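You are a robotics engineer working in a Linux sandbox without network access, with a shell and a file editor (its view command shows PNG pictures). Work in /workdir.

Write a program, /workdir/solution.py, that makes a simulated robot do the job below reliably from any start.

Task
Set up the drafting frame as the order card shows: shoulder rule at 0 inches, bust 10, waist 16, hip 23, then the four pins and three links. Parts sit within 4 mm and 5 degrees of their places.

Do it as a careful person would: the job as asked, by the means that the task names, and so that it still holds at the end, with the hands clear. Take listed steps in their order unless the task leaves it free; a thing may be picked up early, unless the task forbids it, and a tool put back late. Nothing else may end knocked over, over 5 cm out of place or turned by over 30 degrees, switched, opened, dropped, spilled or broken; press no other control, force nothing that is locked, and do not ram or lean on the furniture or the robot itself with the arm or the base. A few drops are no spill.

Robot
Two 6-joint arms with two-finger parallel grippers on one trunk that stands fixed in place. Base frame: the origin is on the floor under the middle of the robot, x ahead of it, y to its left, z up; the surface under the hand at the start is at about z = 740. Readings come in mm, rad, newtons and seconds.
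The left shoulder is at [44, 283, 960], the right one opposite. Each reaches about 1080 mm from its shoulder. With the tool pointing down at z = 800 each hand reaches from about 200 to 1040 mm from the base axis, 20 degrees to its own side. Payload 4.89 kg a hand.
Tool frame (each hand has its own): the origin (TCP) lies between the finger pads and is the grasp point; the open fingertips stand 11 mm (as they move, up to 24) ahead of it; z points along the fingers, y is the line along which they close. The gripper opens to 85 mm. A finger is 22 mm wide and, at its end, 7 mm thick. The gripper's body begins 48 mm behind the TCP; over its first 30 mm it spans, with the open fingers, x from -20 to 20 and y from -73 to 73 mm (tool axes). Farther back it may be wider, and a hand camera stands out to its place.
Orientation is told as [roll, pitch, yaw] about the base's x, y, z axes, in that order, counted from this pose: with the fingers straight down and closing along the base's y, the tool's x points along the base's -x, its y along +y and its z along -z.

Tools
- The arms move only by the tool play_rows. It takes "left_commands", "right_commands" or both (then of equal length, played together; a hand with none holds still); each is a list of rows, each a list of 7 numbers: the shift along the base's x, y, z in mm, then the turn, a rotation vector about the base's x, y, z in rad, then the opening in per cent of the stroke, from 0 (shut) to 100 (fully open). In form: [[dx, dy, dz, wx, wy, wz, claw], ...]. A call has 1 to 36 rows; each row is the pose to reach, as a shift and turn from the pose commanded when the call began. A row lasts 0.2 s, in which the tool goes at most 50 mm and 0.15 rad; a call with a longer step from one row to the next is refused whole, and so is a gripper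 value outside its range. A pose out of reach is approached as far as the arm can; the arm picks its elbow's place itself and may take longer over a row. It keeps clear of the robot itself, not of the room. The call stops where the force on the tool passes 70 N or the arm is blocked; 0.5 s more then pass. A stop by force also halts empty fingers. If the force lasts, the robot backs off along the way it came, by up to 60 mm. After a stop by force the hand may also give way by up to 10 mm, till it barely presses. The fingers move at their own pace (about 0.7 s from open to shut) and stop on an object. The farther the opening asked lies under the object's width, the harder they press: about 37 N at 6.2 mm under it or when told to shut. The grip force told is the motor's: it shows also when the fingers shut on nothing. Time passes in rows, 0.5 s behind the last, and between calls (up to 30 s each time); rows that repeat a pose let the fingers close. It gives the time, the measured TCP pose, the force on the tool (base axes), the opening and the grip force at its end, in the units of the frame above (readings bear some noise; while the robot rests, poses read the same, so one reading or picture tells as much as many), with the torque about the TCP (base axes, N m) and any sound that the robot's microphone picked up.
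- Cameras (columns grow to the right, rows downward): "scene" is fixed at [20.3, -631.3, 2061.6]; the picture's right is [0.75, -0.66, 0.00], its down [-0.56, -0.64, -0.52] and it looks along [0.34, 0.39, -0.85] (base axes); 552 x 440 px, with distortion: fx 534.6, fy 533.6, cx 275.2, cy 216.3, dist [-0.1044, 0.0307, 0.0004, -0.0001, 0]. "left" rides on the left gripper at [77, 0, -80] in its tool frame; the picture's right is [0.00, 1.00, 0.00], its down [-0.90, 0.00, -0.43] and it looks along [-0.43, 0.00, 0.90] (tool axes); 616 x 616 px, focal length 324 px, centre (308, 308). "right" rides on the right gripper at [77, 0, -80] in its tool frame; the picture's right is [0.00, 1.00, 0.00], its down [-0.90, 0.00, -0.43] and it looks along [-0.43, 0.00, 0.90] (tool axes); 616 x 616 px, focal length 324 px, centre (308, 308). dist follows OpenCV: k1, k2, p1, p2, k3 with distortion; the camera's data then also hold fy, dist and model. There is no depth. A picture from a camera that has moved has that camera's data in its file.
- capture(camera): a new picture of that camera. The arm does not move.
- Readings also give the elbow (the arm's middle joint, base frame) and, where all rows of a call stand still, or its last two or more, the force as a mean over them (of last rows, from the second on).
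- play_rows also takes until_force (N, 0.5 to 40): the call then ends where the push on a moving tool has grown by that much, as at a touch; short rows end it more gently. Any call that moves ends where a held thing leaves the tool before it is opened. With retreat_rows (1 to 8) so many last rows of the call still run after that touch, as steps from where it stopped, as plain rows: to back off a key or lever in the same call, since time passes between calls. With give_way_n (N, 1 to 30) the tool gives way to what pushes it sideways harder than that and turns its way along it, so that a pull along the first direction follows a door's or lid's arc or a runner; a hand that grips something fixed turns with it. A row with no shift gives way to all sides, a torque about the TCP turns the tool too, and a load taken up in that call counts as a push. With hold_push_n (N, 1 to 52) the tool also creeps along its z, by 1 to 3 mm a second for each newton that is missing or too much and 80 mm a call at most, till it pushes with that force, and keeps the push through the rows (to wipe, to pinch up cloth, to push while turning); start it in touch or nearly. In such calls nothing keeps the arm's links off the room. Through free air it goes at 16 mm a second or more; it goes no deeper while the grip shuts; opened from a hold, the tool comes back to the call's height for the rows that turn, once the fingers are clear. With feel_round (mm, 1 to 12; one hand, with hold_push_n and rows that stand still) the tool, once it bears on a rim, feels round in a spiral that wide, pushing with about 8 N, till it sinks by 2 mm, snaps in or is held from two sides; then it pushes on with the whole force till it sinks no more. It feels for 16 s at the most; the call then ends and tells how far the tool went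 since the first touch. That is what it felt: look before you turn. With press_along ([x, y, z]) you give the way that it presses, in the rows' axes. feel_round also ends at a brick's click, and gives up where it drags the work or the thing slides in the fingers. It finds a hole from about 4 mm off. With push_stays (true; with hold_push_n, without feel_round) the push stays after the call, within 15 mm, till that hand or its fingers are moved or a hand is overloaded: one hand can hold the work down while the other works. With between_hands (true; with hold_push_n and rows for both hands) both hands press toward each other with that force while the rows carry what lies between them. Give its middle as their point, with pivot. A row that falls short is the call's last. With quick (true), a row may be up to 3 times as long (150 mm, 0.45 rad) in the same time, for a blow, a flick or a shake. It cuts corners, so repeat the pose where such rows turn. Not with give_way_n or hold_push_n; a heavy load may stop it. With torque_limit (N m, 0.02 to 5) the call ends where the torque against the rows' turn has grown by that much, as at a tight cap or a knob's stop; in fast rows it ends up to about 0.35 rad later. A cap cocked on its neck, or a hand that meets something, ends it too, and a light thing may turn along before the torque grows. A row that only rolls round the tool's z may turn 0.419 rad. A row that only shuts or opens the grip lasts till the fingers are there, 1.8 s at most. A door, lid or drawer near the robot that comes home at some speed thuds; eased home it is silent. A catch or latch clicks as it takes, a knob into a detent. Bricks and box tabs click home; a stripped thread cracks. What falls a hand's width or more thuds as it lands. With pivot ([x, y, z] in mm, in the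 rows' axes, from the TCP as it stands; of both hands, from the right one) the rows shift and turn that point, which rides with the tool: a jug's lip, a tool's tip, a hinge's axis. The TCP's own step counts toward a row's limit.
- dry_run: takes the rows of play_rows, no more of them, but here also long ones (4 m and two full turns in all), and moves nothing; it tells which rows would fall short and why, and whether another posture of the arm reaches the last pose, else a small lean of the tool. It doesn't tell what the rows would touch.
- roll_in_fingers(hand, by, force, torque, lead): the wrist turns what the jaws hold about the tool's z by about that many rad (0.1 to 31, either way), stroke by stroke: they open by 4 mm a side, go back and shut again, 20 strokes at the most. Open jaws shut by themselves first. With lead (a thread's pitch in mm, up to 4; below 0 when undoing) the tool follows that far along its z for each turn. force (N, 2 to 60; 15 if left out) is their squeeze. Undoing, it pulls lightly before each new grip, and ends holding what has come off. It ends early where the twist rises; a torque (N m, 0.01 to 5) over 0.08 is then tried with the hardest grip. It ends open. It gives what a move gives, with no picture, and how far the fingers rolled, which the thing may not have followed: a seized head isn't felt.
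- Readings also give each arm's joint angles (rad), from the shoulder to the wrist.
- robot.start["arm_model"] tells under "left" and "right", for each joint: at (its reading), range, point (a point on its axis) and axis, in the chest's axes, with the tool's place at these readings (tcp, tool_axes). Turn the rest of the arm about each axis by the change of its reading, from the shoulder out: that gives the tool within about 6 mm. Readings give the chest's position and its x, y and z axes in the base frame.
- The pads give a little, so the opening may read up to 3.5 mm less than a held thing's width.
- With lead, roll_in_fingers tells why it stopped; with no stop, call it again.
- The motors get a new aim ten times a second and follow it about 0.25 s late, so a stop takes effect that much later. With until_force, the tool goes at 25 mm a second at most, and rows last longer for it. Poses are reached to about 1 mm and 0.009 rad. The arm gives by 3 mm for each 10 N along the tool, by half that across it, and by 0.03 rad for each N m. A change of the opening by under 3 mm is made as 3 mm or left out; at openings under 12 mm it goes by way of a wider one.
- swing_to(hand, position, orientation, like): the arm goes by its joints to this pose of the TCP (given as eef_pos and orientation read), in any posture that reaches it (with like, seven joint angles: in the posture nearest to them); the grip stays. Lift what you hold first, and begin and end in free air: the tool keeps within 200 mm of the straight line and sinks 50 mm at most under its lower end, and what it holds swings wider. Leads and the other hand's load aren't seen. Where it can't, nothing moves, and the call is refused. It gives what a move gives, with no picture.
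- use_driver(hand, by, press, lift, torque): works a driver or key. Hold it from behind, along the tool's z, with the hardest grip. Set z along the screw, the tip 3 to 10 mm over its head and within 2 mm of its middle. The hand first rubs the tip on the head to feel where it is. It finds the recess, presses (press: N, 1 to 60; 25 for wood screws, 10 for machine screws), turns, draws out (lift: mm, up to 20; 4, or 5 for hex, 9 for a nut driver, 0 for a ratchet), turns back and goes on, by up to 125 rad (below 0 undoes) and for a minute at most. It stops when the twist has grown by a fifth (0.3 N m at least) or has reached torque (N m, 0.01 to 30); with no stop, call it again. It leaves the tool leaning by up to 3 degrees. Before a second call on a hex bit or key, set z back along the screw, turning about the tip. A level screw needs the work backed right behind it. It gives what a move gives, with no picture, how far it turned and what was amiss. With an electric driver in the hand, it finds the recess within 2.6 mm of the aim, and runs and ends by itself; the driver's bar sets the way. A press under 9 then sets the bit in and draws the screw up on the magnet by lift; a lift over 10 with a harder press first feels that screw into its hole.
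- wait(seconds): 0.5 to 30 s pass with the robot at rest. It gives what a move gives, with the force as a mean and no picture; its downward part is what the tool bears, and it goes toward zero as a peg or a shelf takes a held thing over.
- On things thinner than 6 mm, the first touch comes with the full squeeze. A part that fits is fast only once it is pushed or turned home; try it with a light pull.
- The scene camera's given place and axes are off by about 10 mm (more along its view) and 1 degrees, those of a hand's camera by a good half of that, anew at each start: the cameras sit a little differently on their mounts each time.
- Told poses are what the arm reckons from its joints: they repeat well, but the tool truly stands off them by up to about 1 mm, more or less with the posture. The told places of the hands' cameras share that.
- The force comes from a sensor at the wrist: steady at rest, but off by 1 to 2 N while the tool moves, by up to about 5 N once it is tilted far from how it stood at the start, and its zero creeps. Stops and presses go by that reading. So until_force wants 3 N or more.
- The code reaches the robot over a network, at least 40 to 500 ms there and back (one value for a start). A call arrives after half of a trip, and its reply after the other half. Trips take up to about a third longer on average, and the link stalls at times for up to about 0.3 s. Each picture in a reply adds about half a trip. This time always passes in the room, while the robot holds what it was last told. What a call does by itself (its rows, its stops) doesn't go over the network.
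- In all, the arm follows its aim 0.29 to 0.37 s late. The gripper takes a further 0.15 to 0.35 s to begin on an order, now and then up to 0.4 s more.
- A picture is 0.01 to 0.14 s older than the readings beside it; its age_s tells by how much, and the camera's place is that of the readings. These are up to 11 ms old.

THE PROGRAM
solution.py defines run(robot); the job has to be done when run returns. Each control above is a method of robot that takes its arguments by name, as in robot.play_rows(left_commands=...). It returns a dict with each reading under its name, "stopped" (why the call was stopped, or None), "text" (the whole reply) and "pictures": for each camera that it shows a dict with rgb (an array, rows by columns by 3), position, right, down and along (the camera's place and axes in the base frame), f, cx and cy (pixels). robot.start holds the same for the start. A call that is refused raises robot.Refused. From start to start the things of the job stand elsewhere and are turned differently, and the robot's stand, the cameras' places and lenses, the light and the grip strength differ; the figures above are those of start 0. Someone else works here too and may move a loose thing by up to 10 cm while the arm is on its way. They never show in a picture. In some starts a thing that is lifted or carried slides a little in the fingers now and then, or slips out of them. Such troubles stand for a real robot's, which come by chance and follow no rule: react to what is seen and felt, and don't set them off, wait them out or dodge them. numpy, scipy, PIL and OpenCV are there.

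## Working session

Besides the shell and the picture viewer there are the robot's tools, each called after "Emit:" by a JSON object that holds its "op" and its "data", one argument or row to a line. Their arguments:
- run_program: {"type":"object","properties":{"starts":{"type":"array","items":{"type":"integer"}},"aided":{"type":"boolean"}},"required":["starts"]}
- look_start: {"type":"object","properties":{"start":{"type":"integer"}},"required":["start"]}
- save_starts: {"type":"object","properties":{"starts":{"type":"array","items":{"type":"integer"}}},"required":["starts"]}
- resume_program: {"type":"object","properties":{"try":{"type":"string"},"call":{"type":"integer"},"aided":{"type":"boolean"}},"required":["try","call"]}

Start 0 reads:
t: 0.0
left_eef_pos: [666.3, 212.8, 1006.5]
left_orientation: [0.0, 0.0, 0.0]
left_contact_force: [0.0, 0.0, 0.0]
left_ft_torque: [0.0, 0.0, 0.0]
left_finger_gap: 85.0
left_grip_force: 0.0
left_joint angles: [0.119, 0.361, 0.0, 1.491, 1.852, 1.571, 0.119]
left_elbow: [207.9, 395.1, 1358.1]
right_eef_pos: [506.6, -239.9, 1078.2]
right_orientation: [0.0, -0.002, 0.0]
right_contact_force: [0.0, 0.0, 0.0]
right_ft_torque: [0.0, 0.0, 0.0]
right_finger_gap: 85.0
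right_grip_force: 0.0
right_joint angles: [0.101, -0.058, 0.0, 1.792, 1.737, 1.571, 0.101]
right_elbow: [34.9, -416.0, 1384.0]
chest position: [-0.1, -0.1, 959.9]
chest axes: [[1.0, 0.0, 0.0], [0.0, 1.0, 0.0], [0.0, 0.0, 1.0]]
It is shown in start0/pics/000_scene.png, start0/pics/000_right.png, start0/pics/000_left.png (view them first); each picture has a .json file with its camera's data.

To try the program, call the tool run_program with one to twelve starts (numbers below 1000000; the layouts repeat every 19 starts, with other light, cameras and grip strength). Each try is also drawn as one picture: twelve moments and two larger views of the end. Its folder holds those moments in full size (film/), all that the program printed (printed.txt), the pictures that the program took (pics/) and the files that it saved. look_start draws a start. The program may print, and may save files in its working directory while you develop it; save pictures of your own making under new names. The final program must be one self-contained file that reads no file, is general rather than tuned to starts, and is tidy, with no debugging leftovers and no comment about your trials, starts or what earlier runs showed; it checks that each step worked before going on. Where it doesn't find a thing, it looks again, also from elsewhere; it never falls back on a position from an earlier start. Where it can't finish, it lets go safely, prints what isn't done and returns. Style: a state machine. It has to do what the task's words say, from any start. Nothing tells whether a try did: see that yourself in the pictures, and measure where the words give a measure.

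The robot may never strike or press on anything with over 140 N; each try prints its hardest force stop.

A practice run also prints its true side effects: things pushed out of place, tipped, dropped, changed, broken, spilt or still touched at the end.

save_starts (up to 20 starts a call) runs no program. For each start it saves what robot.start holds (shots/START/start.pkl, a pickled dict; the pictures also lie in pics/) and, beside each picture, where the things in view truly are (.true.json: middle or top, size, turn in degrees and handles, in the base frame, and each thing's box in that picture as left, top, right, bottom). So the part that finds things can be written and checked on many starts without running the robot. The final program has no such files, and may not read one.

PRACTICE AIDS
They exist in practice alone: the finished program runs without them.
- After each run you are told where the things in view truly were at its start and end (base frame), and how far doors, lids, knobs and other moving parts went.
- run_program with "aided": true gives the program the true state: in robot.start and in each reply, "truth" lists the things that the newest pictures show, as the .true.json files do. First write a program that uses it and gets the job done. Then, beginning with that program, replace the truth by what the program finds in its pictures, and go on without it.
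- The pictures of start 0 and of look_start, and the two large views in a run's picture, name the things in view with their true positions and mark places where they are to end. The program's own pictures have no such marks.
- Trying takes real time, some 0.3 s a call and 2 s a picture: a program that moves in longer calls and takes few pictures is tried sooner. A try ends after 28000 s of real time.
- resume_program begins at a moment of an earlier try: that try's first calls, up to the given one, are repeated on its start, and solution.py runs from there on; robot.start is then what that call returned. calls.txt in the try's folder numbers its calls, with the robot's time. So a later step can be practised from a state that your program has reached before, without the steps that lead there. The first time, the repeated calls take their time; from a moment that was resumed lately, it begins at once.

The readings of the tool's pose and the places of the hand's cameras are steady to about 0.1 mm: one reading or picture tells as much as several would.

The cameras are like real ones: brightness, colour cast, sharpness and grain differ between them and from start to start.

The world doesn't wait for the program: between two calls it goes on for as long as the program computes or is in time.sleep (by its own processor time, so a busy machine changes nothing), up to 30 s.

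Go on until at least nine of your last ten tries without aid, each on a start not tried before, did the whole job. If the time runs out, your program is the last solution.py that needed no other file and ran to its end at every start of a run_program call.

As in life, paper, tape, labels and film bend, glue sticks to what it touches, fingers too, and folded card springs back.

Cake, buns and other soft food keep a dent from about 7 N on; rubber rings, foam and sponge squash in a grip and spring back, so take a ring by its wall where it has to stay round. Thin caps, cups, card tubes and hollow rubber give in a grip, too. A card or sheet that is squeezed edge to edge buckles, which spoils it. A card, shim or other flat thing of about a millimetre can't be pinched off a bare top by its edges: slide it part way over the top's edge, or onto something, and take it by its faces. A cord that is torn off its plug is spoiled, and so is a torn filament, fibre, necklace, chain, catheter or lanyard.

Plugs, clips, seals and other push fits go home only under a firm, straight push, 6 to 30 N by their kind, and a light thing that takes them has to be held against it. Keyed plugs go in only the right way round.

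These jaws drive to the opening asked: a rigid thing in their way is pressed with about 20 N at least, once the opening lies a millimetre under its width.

```bash
cd /workdir && ls -laR . | head -50 && cat start0/pics/*.json && nproc && free -g && python3 -c "import cv2, numpy, scipy; print(cv2.__version__, numpy.__version__, scipy.__version__)"
```

```text
.:
total 16
drwxr-xr-x  4 agent agent 4096 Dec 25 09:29 .
drwxr-xr-x 22 root  root  4096 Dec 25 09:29 ..
drwxr-xr-x  2 agent agent 4096 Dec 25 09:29 pics
drwxr-xr-x  3 agent agent 4096 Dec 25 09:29 start0

./pics:
total 8
drwxr-xr-x 2 agent agent 4096 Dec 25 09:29 .
drwxr-xr-x 4 agent agent 4096 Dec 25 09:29 ..

./start0:
total 12
drwxr-xr-x 3 agent agent 4096 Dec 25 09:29 .
drwxr-xr-x 4 agent agent 4096 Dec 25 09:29 ..
drwxr-xr-x 2 agent agent 4096 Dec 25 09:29 pics

./start0/pics:
total 1552
drwxr-xr-x 2 agent agent   4096 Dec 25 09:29 .
drwxr-xr-x 3 agent agent   4096 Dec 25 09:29 ..
-rw-r--r-- 1 agent agent    195 Jan  1  1970 000_left.json
-rw-r--r-- 1 agent agent 612477 Jan  1  1970 000_left.png
-rw-r--r-- 1 agent agent    193 Jan  1  1970 000_right.json
-rw-r--r-- 1 agent agent 565452 Jan  1  1970 000_right.png
-rw-r--r-- 1 agent agent    275 Jan  1  1970 000_scene.json
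-rw-r--r-- 1 agent agent 384004 Jan  1  1970 000_scene.png
{"position": [590.0, 213.2, 1086.9], "right": [-0.0001, 1.0, -0.0008], "down": [0.9028, 0.0005, 0.4301], "along": [0.4301, -0.0007, -0.9027], "f": 323.8, "cx": 308.0, "cy": 308.0, "age_s": 0.024}{"position": [429.6, -240.8, 1158.7], "right": [-0.001, 1.0, -0.0004], "down": [0.9019, 0.001, 0.4318], "along": [0.4318, 0.0001, -0.9019], "f": 323.8, "cx": 308.0, "cy": 308.0, "age_s": 0.032}{"position": [20.3, -631.3, 2061.6], "right": [0.7531, -0.6579, 0.0], "down": [-0.5624, -0.6438, -0.5189], "along": [0.3414, 0.3908, -0.8548], "f": 534.6, "cx": 275.2, "cy": 216.3, "fy": 533.6, "dist": [-0.1044, 0.0307, 0.0004, -0.0001, 0], "model": "radial", "age_s": 0.067}2
               total        used        free      shared  buff/cache   available
Mem:               3           0           3           0           0           3
Swap:              0           0           0
4.12.0 2.3.5 1.16.1
```

View /workdir/start0/pics/000_scene.png

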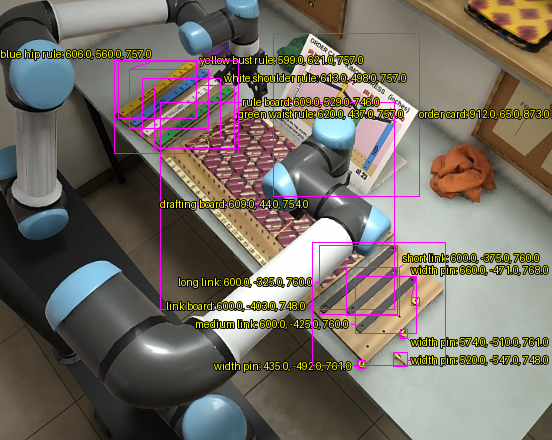

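View /workdir/start0/pics/000_right.png

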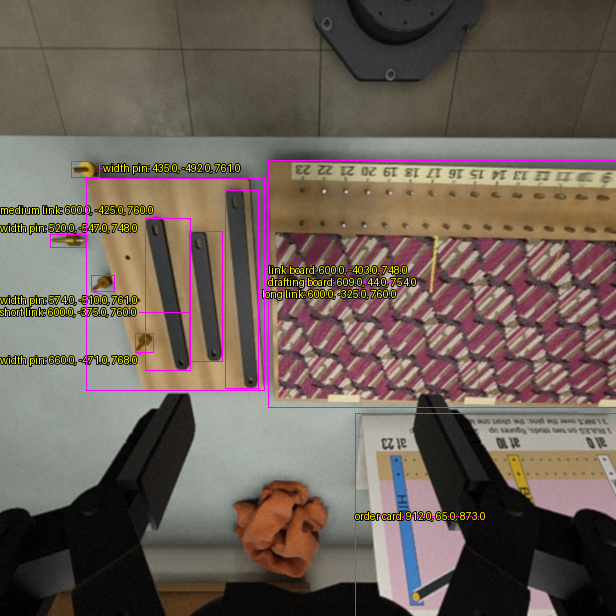

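View /workdir/start0/pics/000_left.png

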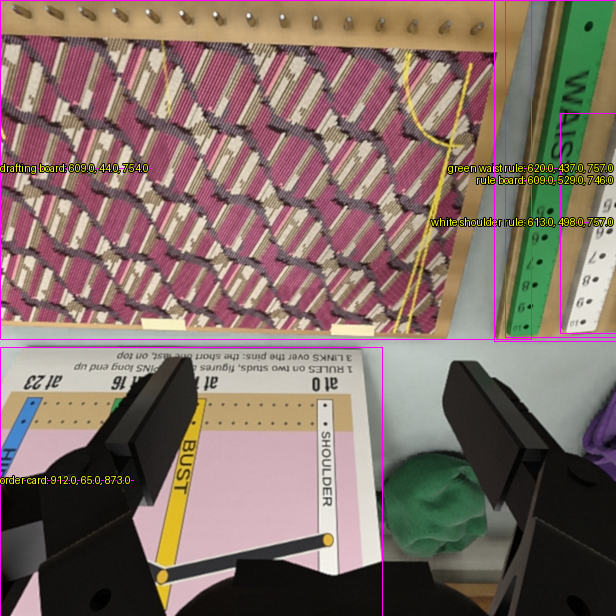

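Emit:
{"op": "save_starts", "data": {
  "starts": [0,1,2,3,4,5,6,7,8,9,10,11,12,13,14,15,16,17,18]
}}

```text
shots/0: start.pkl, pics/000_scene.true.json, pics/000_right.true.json, pics/000_left.true.json
shots/1: start.pkl, pics/000_scene.true.json, pics/000_right.true.json, pics/000_left.true.json
shots/2: start.pkl, pics/000_scene.true.json, pics/000_right.true.json, pics/000_left.true.json
shots/3: start.pkl, pics/000_scene.true.json, pics/000_right.true.json, pics/000_left.true.json
shots/4: start.pkl, pics/000_scene.true.json, pics/000_right.true.json, pics/000_left.true.json
shots/5: start.pkl, pics/000_scene.true.json, pics/000_right.true.json, pics/000_left.true.json
shots/6: start.pkl, pics/000_scene.true.json, pics/000_right.true.json, pics/000_left.true.json
shots/7: start.pkl, pics/000_scene.true.json, pics/000_right.true.json, pics/000_left.true.json
shots/8: start.pkl, pics/000_scene.true.json, pics/000_right.true.json, pics/000_left.true.json
shots/9: start.pkl, pics/000_scene.true.json, pics/000_right.true.json, pics/000_left.true.json
shots/10: start.pkl, pics/000_scene.true.json, pics/000_right.true.json, pics/000_left.true.json
shots/11: start.pkl, pics/000_scene.true.json, pics/000_right.true.json, pics/000_left.true.json
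shots/12: start.pkl, pics/000_scene.true.json, pics/000_right.true.json, pics/000_left.true.json
shots/13: start.pkl, pics/000_scene.true.json, pics/000_right.true.json, pics/000_left.true.json
shots/14: start.pkl, pics/000_scene.true.json, pics/000_right.true.json, pics/000_left.true.json
shots/15: start.pkl, pics/000_scene.true.json, pics/000_right.true.json, pics/000_left.true.json
shots/16: start.pkl, pics/000_scene.true.json, pics/000_right.true.json, pics/000_left.true.json
shots/17: start.pkl, pics/000_scene.true.json, pics/000_right.true.json, pics/000_left.true.json
shots/18: start.pkl, pics/000_scene.true.json, pics/000_right.true.json, pics/000_left.true.json
```

```bash
cd /workdir && ls shots/0 shots/0/pics && cat shots/0/pics/000_scene.true.json | python3 -m json.tool --compact; echo; cat shots/0/pics/000_right.true.json; echo; python3 -c "
import pickle
d=pickle.load(open('shots/0/start.pkl','rb'))
for k,v in d.items():
    if k=='pictures':
        for c,p in v.items(): print(c,{kk:(vv if kk!='rgb' else vv.shape) for kk,vv in p.items()})
    else: print(k,v)
"
```

```text
shots/0:
pics
start.pkl

shots/0/pics:
000_left.json
000_left.png
000_left.true.json
000_right.json
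000_right.png
000_right.true.json
000_scene.json
000_scene.png
000_scene.true.json
{"time_s":0.0,"things":[{"name":"drafting board","centre":[609.0,44.0,754.0],"size":[665.0,355.0,29.0],"yaw":-91.0,"tilt":0,"foot_top_z":[740.0,769.0],"box":[160,102,394,309]},{"name":"white shoulder rule","centre":[613.0,498.0,757.0],"size":[32.0,327.0,10.0],"yaw":-83.0,"tilt":0,"foot_top_z":[752.0,762.0],"box":[142,78,220,137]},{"name":"width pin","centre":[435.0,-492.0,761.0],"size":[16.0,16.0,43.0],"yaw":-38.0,"tilt":0,"foot_top_z":[740.0,783.0],"box":[358,360,365,368]},{"name":"yellow bust rule","centre":[599.0,621.0,757.0],"size":[32.0,327.0,10.0],"yaw":-83.0,"tilt":0,"foot_top_z":[752.0,762.0],"box":[118,61,196,118]},{"name":"width pin","centre":[520.0,-547.0,748.0],"size":[16.0,16.0,43.0],"yaw":-179.0,"tilt":90,"foot_top_z":[739.0,757.0],"box":[393,352,407,366]},{"name":"green waist rule","centre":[620.0,437.0,757.0],"size":[32.0,327.0,10.0],"yaw":-83.0,"tilt":0,"foot_top_z":[752.0,762.0],"box":[154,85,234,148]},{"name":"width pin","centre":[574.0,-510.0,761.0],"size":[16.0,16.0,43.0],"yaw":103.0,"tilt":0,"foot_top_z":[740.0,783.0],"box":[400,329,407,338]},{"name":"blue hip rule","centre":[606.0,560.0,757.0],"size":[32.0,327.0,10.0],"yaw":-83.0,"tilt":0,"foot_top_z":[752.0,762.0],"box":[129,69,208,128]},{"name":"width pin","centre":[660.0,-471.0,768.0],"size":[16.0,16.0,43.0],"yaw":90.0,"tilt":0,"foot_top_z":[747.0,790.0],"box":[411,297,419,305]},{"name":"long link","centre":[600.0,-325.0,760.0],"size":[287.0,20.0,9.0],"yaw":0.0,"tilt":0,"foot_top_z":[756.0,765.0],"box":[319,245,397,314]},{"name":"short link","centre":[600.0,-375.0,760.0],"size":[189.0,20.0,9.0],"yaw":0.0,"tilt":0,"foot_top_z":[756.0,765.0],"box":[346,267,399,315]},{"name":"medium link","centre":[600.0,-425.0,760.0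],"size":[221.0,20.0,9.0],"yaw":0.0,"tilt":0,"foot_top_z":[756.0,765.0],"box":[355,276,416,333]},{"name":"order card","centre":[912.0,65.0,873.0],"size":[420.0,193.0,265.0],"yaw":-90.0,"tilt":0,"foot_top_z":[740.0,1005.0],"box":[273,33,419,196]},{"name":"link board","centre":[600.0,-403.0,748.0],"size":[190.0,310.0,16.0],"yaw":-90.0,"tilt":0,"foot_top_z":[740.0,756.0],"box":[312,242,445,365]},{"name":"rule board","centre":[609.0,529.0,746.0],"size":[230.0,350.0,12.0],"yaw":-83.0,"tilt":0,"foot_top_z":[740.0,752.0],"box":[114,60,238,153]}]}

{"time_s": 0.0, "things": [{"name": "drafting board", "centre": [609.0, 44.0, 754.0], "size": [665.0, 355.0, 29.0], "yaw": -91.0, "tilt": 0, "foot_top_z": [740.0, 769.0], "box": [268, 160, 616, 407]}, {"name": "white shoulder rule", "centre": [613.0, 498.0, 757.0], "size": [32.0, 327.0, 10.0], "yaw": -83.0, "tilt": 0, "foot_top_z": [752.0, 762.0]}, {"name": "width pin", "centre": [435.0, -492.0, 761.0], "size": [16.0, 16.0, 43.0], "yaw": -38.0, "tilt": 0, "foot_top_z": [740.0, 783.0], "box": [71, 161, 99, 177]}, {"name": "yellow bust rule", "centre": [599.0, 621.0, 757.0], "size": [32.0, 327.0, 10.0], "yaw": -83.0, "tilt": 0, "foot_top_z": [752.0, 762.0]}, {"name": "width pin", "centre": [520.0, -547.0, 748.0], "size": [16.0, 16.0, 43.0], "yaw": -179.0, "tilt": 90, "foot_top_z": [739.0, 757.0], "box": [50, 234, 85, 247]}, {"name": "green waist rule", "centre": [620.0, 437.0, 757.0], "size": [32.0, 327.0, 10.0], "yaw": -83.0, "tilt": 0, "foot_top_z": [752.0, 762.0]}, {"name": "width pin", "centre": [574.0, -510.0, 761.0], "size": [16.0, 16.0, 43.0], "yaw": 103.0, "tilt": 0, "foot_top_z": [740.0, 783.0], "box": [91, 275, 114, 291]}, {"name": "blue hip rule", "centre": [606.0, 560.0, 757.0], "size": [32.0, 327.0, 10.0], "yaw": -83.0, "tilt":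 0, "foot_top_z": [752.0, 762.0]}, {"name": "width pin", "centre": [660.0, -471.0, 768.0], "size": [16.0, 16.0, 43.0], "yaw": 90.0, "tilt": 0, "foot_top_z": [747.0, 790.0], "box": [135, 333, 153, 352]}, {"name": "long link", "centre": [600.0, -325.0, 760.0], "size": [287.0, 20.0, 9.0], "yaw": 0.0, "tilt": 0, "foot_top_z": [756.0, 765.0], "box": [225, 190, 258, 388]}, {"name": "short link", "centre": [600.0, -375.0, 760.0], "size": [189.0, 20.0, 9.0], "yaw": 0.0, "tilt": 0, "foot_top_z": [756.0, 765.0], "box": [189, 231, 222, 361]}, {"name": "medium link", "centre": [600.0, -425.0, 760.0], "size": [221.0, 20.0, 9.0], "yaw": 0.0, "tilt": 0, "foot_top_z": [756.0, 765.0], "box": [145, 218, 190, 370]}, {"name": "order card", "centre": [912.0, 65.0, 873.0], "size": [420.0, 193.0, 265.0], "yaw": -90.0, "tilt": 0, "foot_top_z": [740.0, 1005.0], "box": [355, 413, 616, 616]}, {"name": "link board", "centre": [600.0, -403.0, 748.0], "size": [190.0, 310.0, 16.0], "yaw": -90.0, "tilt": 0, "foot_top_z": [740.0, 756.0], "box": [86, 178, 264, 390]}, {"name": "rule board", "centre": [609.0, 529.0, 746.0], "size": [230.0, 350.0, 12.0], "yaw": -83.0, "tilt": 0, "foot_top_z": [740.0, 752.0]}]}
stopped None
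text t: 0.0
left_eef_pos: [666.3, 212.8, 1006.5]
left_orientation: [0.0, 0.0, 0.0]
left_contact_force: [0.0, 0.0, 0.0]
left_ft_torque: [0.0, 0.0, 0.0]
left_finger_gap: 85.0
left_grip_force: 0.0
left_joint angles: [0.119, 0.361, 0.0, 1.491, 1.852, 1.571, 0.119]
left_elbow: [207.9, 395.1, 1358.1]
right_eef_pos: [506.6, -239.9, 1078.2]
right_orientation: [0.0, -0.002, 0.0]
right_contact_force: [0.0, 0.0, 0.0]
right_ft_torque: [0.0, 0.0, 0.0]
right_finger_gap: 85.0
right_grip_force: 0.0
right_joint angles: [0.101, -0.058, 0.0, 1.792, 1.737, 1.571, 0.101]
right_elbow: [34.9, -416.0, 1384.0]
chest position: [-0.1, -0.1, 959.9]
chest axes: [[1.0, 0.0, 0.0], [0.0, 1.0, 0.0], [0.0, 0.0, 1.0]]
t 0.0
left_eef_pos [666.3, 212.8, 1006.5]
left_orientation [0.0, 0.0, 0.0]
left_contact_force [0.0, 0.0, 0.0]
left_ft_torque [0.0, 0.0, 0.0]
left_finger_gap 85.0
left_grip_force 0.0
left_joint angles [0.119, 0.361, 0.0, 1.491, 1.852, 1.571, 0.119]
left_elbow [207.9, 395.1, 1358.1]
right_eef_pos [506.6, -239.9, 1078.2]
right_orientation [0.0, -0.002, 0.0]
right_contact_force [0.0, 0.0, 0.0]
right_ft_torque [0.0, 0.0, 0.0]
right_finger_gap 85.0
right_grip_force 0.0
right_joint angles [0.101, -0.058, 0.0, 1.792, 1.737, 1.571, 0.101]
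right_elbow [34.9, -416.0, 1384.0]
chest position [-0.1, -0.1, 959.9]
chest axes [[1.0, 0.0, 0.0], [0.0, 1.0, 0.0], [0.0, 0.0, 1.0]]
scene {'position': array([  20.3, -631.3, 2061.6]), 'right': array([ 0.7531, -0.6579,  0.    ]), 'down': array([-0.5624, -0.6438, -0.5189]), 'along': array([ 0.3414,  0.3908, -0.8548]), 'f': 534.6, 'cx': 275.2, 'cy': 216.3, 'fy': 533.6, 'dist': array([-1.044e-01,  3.070e-02,  4.000e-04, -1.000e-04,  0.000e+00]), 'model': 'radial', 'age_s': 0.067, 'rgb': (440, 552, 3)}
right {'position': array([ 429.6, -240.8, 1158.7]), 'right': array([-1.e-03,  1.e+00, -4.e-04]), 'down': array([0.9019, 0.001 , 0.4318]), 'along': array([ 4.318e-01,  1.000e-04, -9.019e-01]), 'f': 323.8, 'cx': 308.0, 'cy': 308.0, 'age_s': 0.032, 'rgb': (616, 616, 3)}
left {'position': array([ 590. ,  213.2, 1086.9]), 'right': array([-1.e-04,  1.e+00, -8.e-04]), 'down': array([9.028e-01, 5.000e-04, 4.301e-01]), 'along': array([ 4.301e-01, -7.000e-04, -9.027e-01]), 'f': 323.8, 'cx': 308.0, 'cy': 308.0, 'age_s': 0.024, 'rgb': (616, 616, 3)}
arm_model {'left': {'at': [0.11868, 0.36146, 0.0, 1.49103, 1.85197, 1.57027, 0.11851], 'range': [[-2.96706, 2.96706], [-1.65806, 1.95477], [0.0, 0.0], [0.03491, 2.86234], [-1.15192, 4.76475], [-2.96706, 2.96706], [-3.05433, 3.05433]], 'point': [[60.0, 420.0, 0.0], [43.7, 283.0, 0.0], [43.7, 283.0, 0.0], [208.4, 395.3, 397.5], [582.3, 350.7, 288.6], [567.3, 224.6, 288.6], [666.5, 212.7, 188.5]], 'axis': [[0.0, 0.0, -1.0], [0.1184, 0.993, 0.0], [0.0, 0.0, 0.0], [0.1184, 0.993, 0.0], [-0.1184, -0.993, 0.0], [0.993, -0.1184, -0.0005], [0.0005, 0.0004, 1.0]], 'slides': [False, False, False, False, False, False, False], 'tcp': [666.5, 212.6, 46.5], 'tool_axes': [[-1.0, 0.0001, 0.0005], [0.0001, 1.0, -0.0004], [-0.0005, -0.0004, -1.0]]}, 'right': {'at':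 [0.10105, -0.05794, 0.0, 1.79333, 1.73678, 1.57062, 0.10071], 'range': [[-2.96706, 2.96706], [-1.65806, 1.95477], [0.0, 0.0], [0.03491, 2.86234], [-1.15192, 4.76475], [-2.96706, 2.96706], [-3.05433, 3.05433]], 'point': [[60.0, -420.0, 0.0], [46.1, -282.7, 0.0], [46.1, -282.7, 0.0], [34.8, -415.5, 424.3], [419.5, -376.5, 360.1], [406.7, -250.1, 360.1], [506.4, -240.0, 260.2]], 'axis': [[0.0, 0.0, 1.0], [-0.1009, 0.9949, 0.0], [0.0, 0.0, 0.0], [-0.1009, 0.9949, 0.0], [0.1009, -0.9949, 0.0], [-0.9949, -0.1009, -0.0013], [0.0013, 0.0003, -1.0]], 'slides': [False, False, False, False, False, False, False], 'tcp': [506.5, -240.0, 118.1], 'tool_axes': [[-1.0, -0.0004, -0.0013], [-0.0004, 1.0, 0.0003], [0.0013, 0.0003, -1.0]]}}
```

```bash
cd /workdir && python3 -c "
import json,pickle
for s in range(19):
    t=json.load(open(f'shots/{s}/pics/000_scene.true.json'))
    d=pickle.load(open(f'shots/{s}/start.pkl','rb'))
    print('START',s, d['left_eef_pos'], d['right_eef_pos'], d['chest position'], d['pictures']['scene']['position'], d['pictures']['left']['f'], d['pictures']['right']['f'], d['pictures']['scene']['rgb'].shape)
    for th in t['things']:
        print('   ',th['name'].ljust(22),th['centre'],th['size'],th['yaw'],th['tilt'],th['foot_top_z'], {k:v for k,v in th.items() if k not in ('name','centre','size','yaw','tilt','foot_top_z','box')} or '')
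" > all_truth.txt; head -150 all_truth.txt
```

```text
START 0 [666.3, 212.8, 1006.5] [506.6, -239.9, 1078.2] [-0.1, -0.1, 959.9] [  20.3 -631.3 2061.6] 323.8 323.8 (440, 552, 3)
    drafting board         [609.0, 44.0, 754.0] [665.0, 355.0, 29.0] -91.0 0 [740.0, 769.0] 
    white shoulder rule    [613.0, 498.0, 757.0] [32.0, 327.0, 10.0] -83.0 0 [752.0, 762.0] 
    width pin              [435.0, -492.0, 761.0] [16.0, 16.0, 43.0] -38.0 0 [740.0, 783.0] 
    yellow bust rule       [599.0, 621.0, 757.0] [32.0, 327.0, 10.0] -83.0 0 [752.0, 762.0] 
    width pin              [520.0, -547.0, 748.0] [16.0, 16.0, 43.0] -179.0 90 [739.0, 757.0] 
    green waist rule       [620.0, 437.0, 757.0] [32.0, 327.0, 10.0] -83.0 0 [752.0, 762.0] 
    width pin              [574.0, -510.0, 761.0] [16.0, 16.0, 43.0] 103.0 0 [740.0, 783.0] 
    blue hip rule          [606.0, 560.0, 757.0] [32.0, 327.0, 10.0] -83.0 0 [752.0, 762.0] 
    width pin              [660.0, -471.0, 768.0] [16.0, 16.0, 43.0] 90.0 0 [747.0, 790.0] 
    long link              [600.0, -325.0, 760.0] [287.0, 20.0, 9.0] 0.0 0 [756.0, 765.0] 
    short link             [600.0, -375.0, 760.0] [189.0, 20.0, 9.0] 0.0 0 [756.0, 765.0] 
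    medium link            [600.0, -425.0, 760.0] [221.0, 20.0, 9.0] 0.0 0 [756.0, 765.0] 
    order card             [912.0, 65.0, 873.0] [420.0, 193.0, 265.0] -90.0 0 [740.0, 1005.0] 
    link board             [600.0, -403.0, 748.0] [190.0, 310.0, 16.0] -90.0 0 [740.0, 756.0] 
    rule board             [609.0, 529.0, 746.0] [230.0, 350.0, 12.0] -83.0 0 [740.0, 752.0] 
START 1 [689.3, 349.4, 1050.1] [562.5, -322.2, 993.9] [-0.0, -0.0, 959.9] [ 146.8 -619.5 2123.2] 323.8 323.8 (440, 552, 3)
    drafting board         [671.0, 61.0, 754.0] [665.0, 355.0, 29.0] -89.0 0 [740.0, 769.0] 
    white shoulder rule    [668.0, 502.0, 757.0] [32.0, 327.0, 10.0] -90.0 0 [752.0, 762.0] 
    width pin              [528.0, -456.0, 768.0] [16.0, 16.0, 43.0] 91.0 0 [747.0, 790.0] 
    yellow bust rule       [661.0, 661.0, 755.0] [32.0, 327.0, 10.0] 74.0 9 [740.0, 770.0] 
    width pin              [625.0, -539.0, 748.0] [16.0, 16.0, 43.0] 7.0 90 [737.0, 759.0] 
    green waist rule       [668.0, 440.0, 757.0] [32.0, 327.0, 10.0] -90.0 0 [752.0, 762.0] 
    width pin              [802.0, -574.0, 761.0] [16.0, 16.0, 43.0] 76.0 0 [740.0, 783.0] 
    blue hip rule          [668.0, 564.0, 757.0] [32.0, 327.0, 10.0] -90.0 0 [752.0, 762.0] 
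    width pin              [708.0, -454.0, 768.0] [16.0, 16.0, 43.0] 91.0 0 [747.0, 790.0] 
    long link              [646.0, -309.0, 760.0] [287.0, 20.0, 9.0] 1.0 0 [756.0, 765.0] 
    short link             [659.0, -369.0, 760.0] [189.0, 20.0, 9.0] 180.0 0 [756.0, 765.0] 
    medium link            [648.0, -409.0, 760.0] [221.0, 20.0, 9.0] 1.0 0 [756.0, 765.0] 
    link board             [647.0, -387.0, 748.0] [190.0, 310.0, 16.0] -89.0 0 [740.0, 756.0] 
    rule board             [668.0, 533.0, 746.0] [230.0, 350.0, 12.0] -90.0 0 [740.0, 752.0] 
START 2 [560.6, 219.7, 1073.8] [521.6, -205.2, 1062.9] [-0.0, 0.0, 959.9] [  27.2 -799.7 1167.2] 323.8 323.8 (440, 552, 3)
    drafting board         [611.0, 59.0, 754.0] [665.0, 355.0, 29.0] -87.0 0 [740.0, 769.0] 
    white shoulder rule    [618.0, 502.0, 757.0] [32.0, 327.0, 10.0] -90.0 0 [752.0, 762.0] 
    width pin              [410.0, -461.0, 748.0] [16.0, 16.0, 43.0] -91.0 90 [739.0, 757.0] 
    yellow bust rule       [618.0, 626.0, 757.0] [32.0, 327.0, 10.0] -90.0 0 [752.0, 762.0] 
    width pin              [554.0, -510.0, 761.0] [16.0, 16.0, 43.0] -4.0 0 [740.0, 783.0] 
    green waist rule       [618.0, 440.0, 757.0] [32.0, 327.0, 10.0] -90.0 0 [752.0, 762.0] 
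    width pin              [624.0, -511.0, 761.0] [16.0, 16.0, 43.0] -105.0 0 [740.0, 783.0] 
    blue hip rule          [618.0, 564.0, 757.0] [32.0, 327.0, 10.0] -90.0 0 [752.0, 762.0] 
    width pin              [666.0, -465.0, 768.0] [16.0, 16.0, 43.0] 91.0 0 [747.0, 790.0] 
    long link              [603.0, -320.0, 760.0] [287.0, 20.0, 9.0] 1.0 0 [756.0, 765.0] 
    short link             [604.0, -370.0, 760.0] [189.0, 20.0, 9.0] 1.0 0 [756.0, 765.0] 
    medium link            [605.0, -420.0, 760.0] [221.0, 20.0, 9.0] 1.0 0 [756.0, 765.0] 
    link board             [605.0, -398.0, 748.0] [190.0, 310.0, 16.0] -89.0 0 [740.0, 756.0] 
START 3 [518.3, 213.0, 979.0] [649.5, -305.7, 1006.6] [-0.0, -0.2, 960.1] [ 341.7  654.1 1736.4] 323.8 323.8 (440, 552, 3)
    drafting board         [707.0, 0.0, 754.0] [665.0, 355.0, 29.0] -89.0 0 [740.0, 769.0] 
    white shoulder rule    [723.0, 452.0, 757.0] [32.0, 327.0, 10.0] -89.0 0 [752.0, 762.0] 
    width pin              [577.0, -591.0, 748.0] [16.0, 16.0, 43.0] 1.0 90 [739.0, 757.0] 
    yellow bust rule       [698.0, 597.0, 757.0] [32.0, 327.0, 10.0] 84.0 0 [752.0, 762.0] 
    width pin              [640.0, -521.0, 768.0] [16.0, 16.0, 43.0] 90.0 0 [747.0, 790.0] 
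    green waist rule       [725.0, 390.0, 757.0] [32.0, 327.0, 10.0] -89.0 0 [752.0, 762.0] 
    width pin              [733.0, -591.0, 761.0] [16.0, 16.0, 43.0] 12.0 0 [740.0, 783.0] 
    blue hip rule          [722.0, 514.0, 757.0] [32.0, 327.0, 10.0] -89.0 0 [752.0, 762.0] 
    width pin              [814.0, -587.0, 748.0] [16.0, 16.0, 43.0] -179.0 90 [739.0, 757.0] 
    long link              [700.0, -375.0, 760.0] [287.0, 20.0, 9.0] 0.0 0 [756.0, 765.0] 
    short link             [700.0, -425.0, 760.0] [189.0, 20.0, 9.0] 0.0 0 [756.0, 765.0] 
    medium link            [700.0, -475.0, 760.0] [221.0, 20.0, 9.0] 0.0 0 [756.0, 765.0] 
    link board             [700.0, -453.0, 748.0] [190.0, 310.0, 16.0] -90.0 0 [740.0, 756.0] 
    rule board             [723.0, 483.0, 746.0] [230.0, 350.0, 12.0] -89.0 0 [740.0, 752.0] 
START 4 [551.5, 101.3, 1046.9] [582.0, -308.5, 1081.0] [-0.1, -0.2, 960.2] [  25.7  758.2 1946.4] 323.8 323.8 (440, 552, 3)
    drafting board         [672.0, -38.0, 754.0] [665.0, 355.0, 29.0] -89.0 0 [740.0, 769.0] 
    white shoulder rule    [681.0, 400.0, 757.0] [32.0, 327.0, 10.0] -89.0 0 [752.0, 762.0] 
    width pin              [503.0, -557.0, 768.0] [16.0, 16.0, 43.0] 88.0 0 [747.0, 790.0] 
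    yellow bust rule       [678.0, 524.0, 757.0] [32.0, 327.0, 10.0] -89.0 0 [752.0, 762.0] 
    width pin              [517.0, -605.0, 761.0] [16.0, 16.0, 43.0] -145.0 0 [740.0, 783.0] 
    green waist rule       [682.0, 338.0, 757.0] [32.0, 327.0, 10.0] -89.0 0 [752.0, 762.0] 
    width pin              [604.0, -611.0, 761.0] [16.0, 16.0, 43.0] 89.0 0 [740.0, 783.0] 
    blue hip rule          [680.0, 462.0, 757.0] [32.0, 327.0, 10.0] -89.0 0 [752.0, 762.0] 
    width pin              [813.0, -605.0, 761.0] [16.0, 16.0, 43.0] -154.0 0 [740.0, 783.0] 
    long link              [629.0, -416.0, 760.0] [287.0, 20.0, 9.0] -2.0 0 [756.0, 765.0] 
    short link             [627.0, -466.0, 760.0] [189.0, 20.0, 9.0] -2.0 0 [756.0, 765.0] 
    medium link            [625.0, -516.0, 760.0] [221.0, 20.0, 9.0] -2.0 0 [756.0, 765.0] 
    link board             [626.0, -494.0, 748.0] [190.0, 310.0, 16.0] -92.0 0 [740.0, 756.0] 
START 5 [610.9, 204.9, 1050.8] [579.3, -429.0, 1055.8] [0.0, 0.1, 960.2] [ -94.7 -937.7 2281.7] 323.8 323.8 (440, 552, 3)
    drafting board         [713.0, -39.0, 754.0] [665.0, 355.0, 29.0] -90.0 0 [740.0, 769.0] 
    white shoulder rule    [718.0, 402.0, 757.0] [32.0, 327.0, 10.0] -90.0 0 [752.0, 762.0] 
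    width pin              [588.0, -562.0, 768.0] [16.0, 16.0, 43.0] 91.0 0 [747.0, 790.0] 
    yellow bust rule       [718.0, 526.0, 757.0] [32.0, 327.0, 10.0] -90.0 0 [752.0, 762.0] 
    width pin              [666.0, -610.0, 761.0] [16.0, 16.0, 43.0] 7.0 0 [740.0, 783.0] 
    green waist rule       [718.0, 340.0, 757.0] [32.0, 327.0, 10.0] -90.0 0 [752.0, 762.0] 
    width pin              [722.0, -608.0, 761.0] [16.0, 16.0, 43.0] 31.0 0 [740.0, 783.0] 
    blue hip rule          [718.0, 464.0, 757.0] [32.0, 327.0, 10.0] -90.0 0 [752.0, 762.0] 
    width pin              [800.0, -611.0, 761.0] [16.0, 16.0, 43.0] -75.0 0 [740.0, 783.0] 
    long link              [705.0, -414.0, 760.0] [287.0, 20.0, 9.0] 1.0 0 [756.0, 765.0] 
    short link             [706.0, -464.0, 760.0] [189.0, 20.0, 9.0] 1.0 0 [756.0, 765.0] 
    medium link            [707.0, -514.0, 760.0] [221.0, 20.0, 9.0] 1.0 0 [756.0, 765.0] 
    link board             [707.0, -492.0, 748.0] [190.0, 310.0, 16.0] -89.0 0 [740.0, 756.0] 
    rule board             [718.0, 433.0, 746.0] [230.0, 350.0, 12.0] -90.0 0 [740.0, 752.0] 
START 6 [558.9, 45.4, 1021.8] [594.0, -379.1, 1055.1] [0.0, -0.1, 959.8] [ 287.2 -458.4 2219.4] 323.8 323.8 (440, 552, 3)
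    drafting board         [708.0, -107.0, 754.0] [665.0, 355.0, 29.0] -89.0 0 [740.0, 769.0] 
    white shoulder rule    [716.0, 346.0, 757.0] [32.0, 327.0, 10.0] -92.0 0 [752.0, 762.0] 
    width pin              [580.0, -621.0, 768.0] [16.0, 16.0, 43.0] 90.0 0 [747.0, 790.0] 
    yellow bust rule       [720.0, 470.0, 757.0] [32.0, 327.0, 10.0] -92.0 0 [752.0, 762.0] 
    width pin              [640.0, -621.0, 768.0] [16.0, 16.0, 43.0] 90.0 0 [747.0, 790.0] 
    green waist rule       [714.0, 284.0, 757.0] [32.0, 327.0, 10.0] -92.0 0 [752.0, 762.0] 
    width pin              [724.0, -660.0, 761.0] [16.0, 16.0, 43.0] -40.0 0 [740.0, 783.0] 
    blue hip rule          [718.0, 408.0, 757.0] [32.0, 327.0, 10.0] -92.0 0 [752.0, 762.0] 
    width pin              [760.0, -621.0, 768.0] [16.0, 16.0, 43.0] 90.0 0 [747.0, 790.0] 
    long link              [700.0, -475.0, 760.0] [287.0, 20.0, 9.0] 0.0 0 [756.0, 765.0] 
    short link             [659.0, -526.0, 760.0] [189.0, 20.0, 9.0] 179.0 0 [756.0, 765.0] 
    medium link            [700.0, -575.0, 760.0] [221.0, 20.0, 9.0] 0.0 0 [756.0, 765.0] 
    link board             [700.0, -553.0, 748.0] [190.0, 310.0, 16.0] -90.0 0 [740.0, 756.0] 
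START 7 [527.8, 190.2, 1063.3] [598.9, -333.1, 1047.4] [0.2, 0.0, 960.0] [ 263.1  572.8 1777.5] 323.8 323.8 (440, 552, 3)
    drafting board         [652.0, 54.0, 754.0] [665.0, 355.0, 29.0] -89.0 0 [740.0, 769.0] 
    white shoulder rule    [668.0, 502.0, 757.0] [32.0, 327.0, 10.0] -90.0 0 [752.0, 762.0] 
    width pin              [556.0, -547.0, 748.0] [16.0, 16.0, 43.0] 180.0 90 [737.0, 759.0] 
    yellow bust rule       [668.0, 626.0, 757.0] [32.0, 327.0, 10.0] -90.0 0 [752.0, 762.0] 
    width pin              [593.0, -511.0, 761.0] [16.0, 16.0, 43.0] 135.0 0 [740.0, 783.0] 
    green waist rule       [713.0, 422.0, 757.0] [32.0, 327.0, 10.0] -89.0 0 [752.0, 762.0] 
    width pin              [650.0, -471.0, 768.0] [16.0, 16.0, 43.0] 90.0 0 [747.0, 790.0] 
    blue hip rule          [668.0, 564.0, 757.0] [32.0, 327.0, 10.0] -90.0 0 [752.0, 762.0] 
    width pin              [695.0, -508.0, 761.0] [16.0, 16.0, 43.0] 21.0 0 [740.0, 783.0] 
    long link              [650.0, -325.0, 760.0] [287.0, 20.0, 9.0] 0.0 0 [756.0, 765.0] 
    short link             [650.0, -375.0, 760.0] [189.0, 20.0, 9.0] 0.0 0 [756.0, 765.0] 
    medium link            [650.0, -425.0, 760.0] [221.0, 20.0, 9.0] 0.0 0 [756.0, 765.0] 
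    link board             [650.0, -403.0, 748.0] [190.0, 310.0, 16.0] -90.0 0 [740.0, 756.0] 
START 8 [590.4, 86.2, 1019.7] [564.5, -408.8, 993.5] [0.0, -0.1, 959.8] [ -112.3 -1066.   2241.3] 323.8 323.8 (440, 552, 3)
    drafting board         [663.0, -50.0, 754.0] [665.0, 355.0, 29.0] -87.0 0 [740.0, 769.0] 
    white shoulder rule    [668.0, 402.0, 757.0] [32.0, 327.0, 10.0] -90.0 0 [752.0, 762.0] 
    width pin              [500.0, -653.0, 748.0] [16.0, 16.0, 43.0] 0.0 90 [737.0, 759.0] 
    yellow bust rule       [668.0, 526.0, 757.0] [32.0, 327.0, 10.0] -90.0 0 [752.0, 762.0] 
    width pin              [644.0, -611.0, 761.0] [16.0, 16.0, 43.0] -147.0 0 [740.0, 783.0] 
    green waist rule       [668.0, 340.0, 757.0] [32.0, 327.0, 10.0] -90.0 0 [752.0, 762.0] 
    width pin              [650.0, -571.0, 768.0] [16.0, 16.0, 43.0] 90.0 0 [747.0, 790.0] 
    blue hip rule          [668.0, 464.0, 757.0] [32.0, 327.0, 10.0] -90.0 0 [752.0, 762.0] 
    width pin              [710.0, -571.0, 768.0] [16.0, 16.0, 43.0] 90.0 0 [747.0, 790.0] 
    long link              [650.0, -425.0, 760.0] [287.0, 20.0, 9.0] 0.0 0 [756.0, 765.0] 
    short link             [650.0, -475.0, 760.0] [189.0, 20.0, 9.0] 0.0 0 [756.0, 765.0] 
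    medium link            [650.0, -525.0, 760.0] [221.0, 20.0, 9.0] 0.0 0 [756.0, 765.0] 
    link board             [650.0, -503.0, 748.0] [190.0, 310.0, 16.0] -90.0 0 [740.0, 756.0] 
    order card             [984.0, -19.0, 873.0] [420.0, 193.0, 265.0] -92.0 0 [740.0, 1005.0] 
    rule board             [668.0, 433.0, 746.0] [230.0, 350.0, 12.0] -90.0 0 [740.0, 752.0] 
START 9 [657.5, 229.8, 1062.5] [397.3, -641.9, 991.9] [0.1, -0.2, 960.0] [ 545.6 -705.4 1813.4] 323.8 323.8 (440, 552, 3)
    drafting board         [766.0, 13.0, 754.0] [665.0, 355.0, 29.0] -90.0 0 [740.0, 769.0] 
    white shoulder rule    [768.0, 452.0, 757.0] [32.0, 327.0, 10.0] -90.0 0 [752.0, 762.0] 
    width pin              [630.0, -521.0, 768.0] [16.0, 16.0, 43.0] 90.0 0 [747.0, 790.0] 
    yellow bust rule       [768.0, 576.0, 757.0] [32.0, 327.0, 10.0] -90.0 0 [752.0, 762.0] 
    width pin              [690.0, -521.0, 768.0] [16.0, 16.0, 43.0] 90.0 0 [747.0, 790.0] 
    green waist rule       [768.0, 390.0, 757.0] [32.0, 327.0, 10.0] -90.0 0 [752.0, 762.0] 
    width pin              [761.0, -561.0, 761.0] [16.0, 16.0, 43.0] -142.0 0 [740.0, 783.0] 
    blue hip rule          [768.0, 514.0, 757.0] [32.0, 327.0, 10.0] -90.0 0 [752.0, 762.0] 
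    width pin              [899.0, -560.0, 761.0] [16.0, 16.0, 43.0] 7.0 0 [740.0, 783.0] 
    long link              [777.0, -369.0, 760.0] [287.0, 20.0, 9.0] -7.0 0 [756.0, 765.0] 
    short link             [750.0, -425.0, 760.0] [189.0, 20.0, 9.0] 0.0 0 [756.0, 765.0] 
    medium link            [750.0, -475.0, 760.0] [221.0, 20.0, 9.0] 0.0 0 [756.0, 765.0] 
    rule board             [768.0, 483.0, 746.0] [230.0, 350.0, 12.0] -90.0 0 [740.0, 752.0] 
START 10 [662.1, 281.4, 1087.9] [559.3, -227.1, 1057.7] [-0.0, -0.0, 960.1] [-112.3 -990.  2265.5] 323.8 323.8 (440, 552, 3)
    drafting board         [670.0, 17.0, 754.0] [665.0, 355.0, 29.0] -90.0 0 [740.0, 769.0] 
    white shoulder rule    [668.0, 452.0, 757.0] [32.0, 327.0, 10.0] -90.0 0 [752.0, 762.0] 
```

```bash
cd /workdir && mkdir -p tmp && python3 -c "
import cv2, numpy as np
ims=[cv2.imread(f'shots/{s}/pics/000_scene.png') for s in range(19)]
print([i.shape for i in ims])
ims=[cv2.resize(i,(552,440)) for i in ims]
for k in range(0,19,6):
    g=ims[k:k+6]
    while len(g)<6: g.append(np.zeros_like(ims[0]))
    cv2.imwrite(f'tmp/scenes{k}.png',np.vstack([np.hstack(g[:3]),np.hstack(g[3:])]))
"
```

```text
[(440, 552, 3), (440, 552, 3), (440, 552, 3), (440, 552, 3), (440, 552, 3), (440, 552, 3), (440, 552, 3), (440, 552, 3), (440, 552, 3), (440, 552, 3), (440, 552, 3), (440, 552, 3), (440, 552, 3), (440, 552, 3), (440, 552, 3), (440, 552, 3), (440, 552, 3), (440, 552, 3), (440, 552, 3)]
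```

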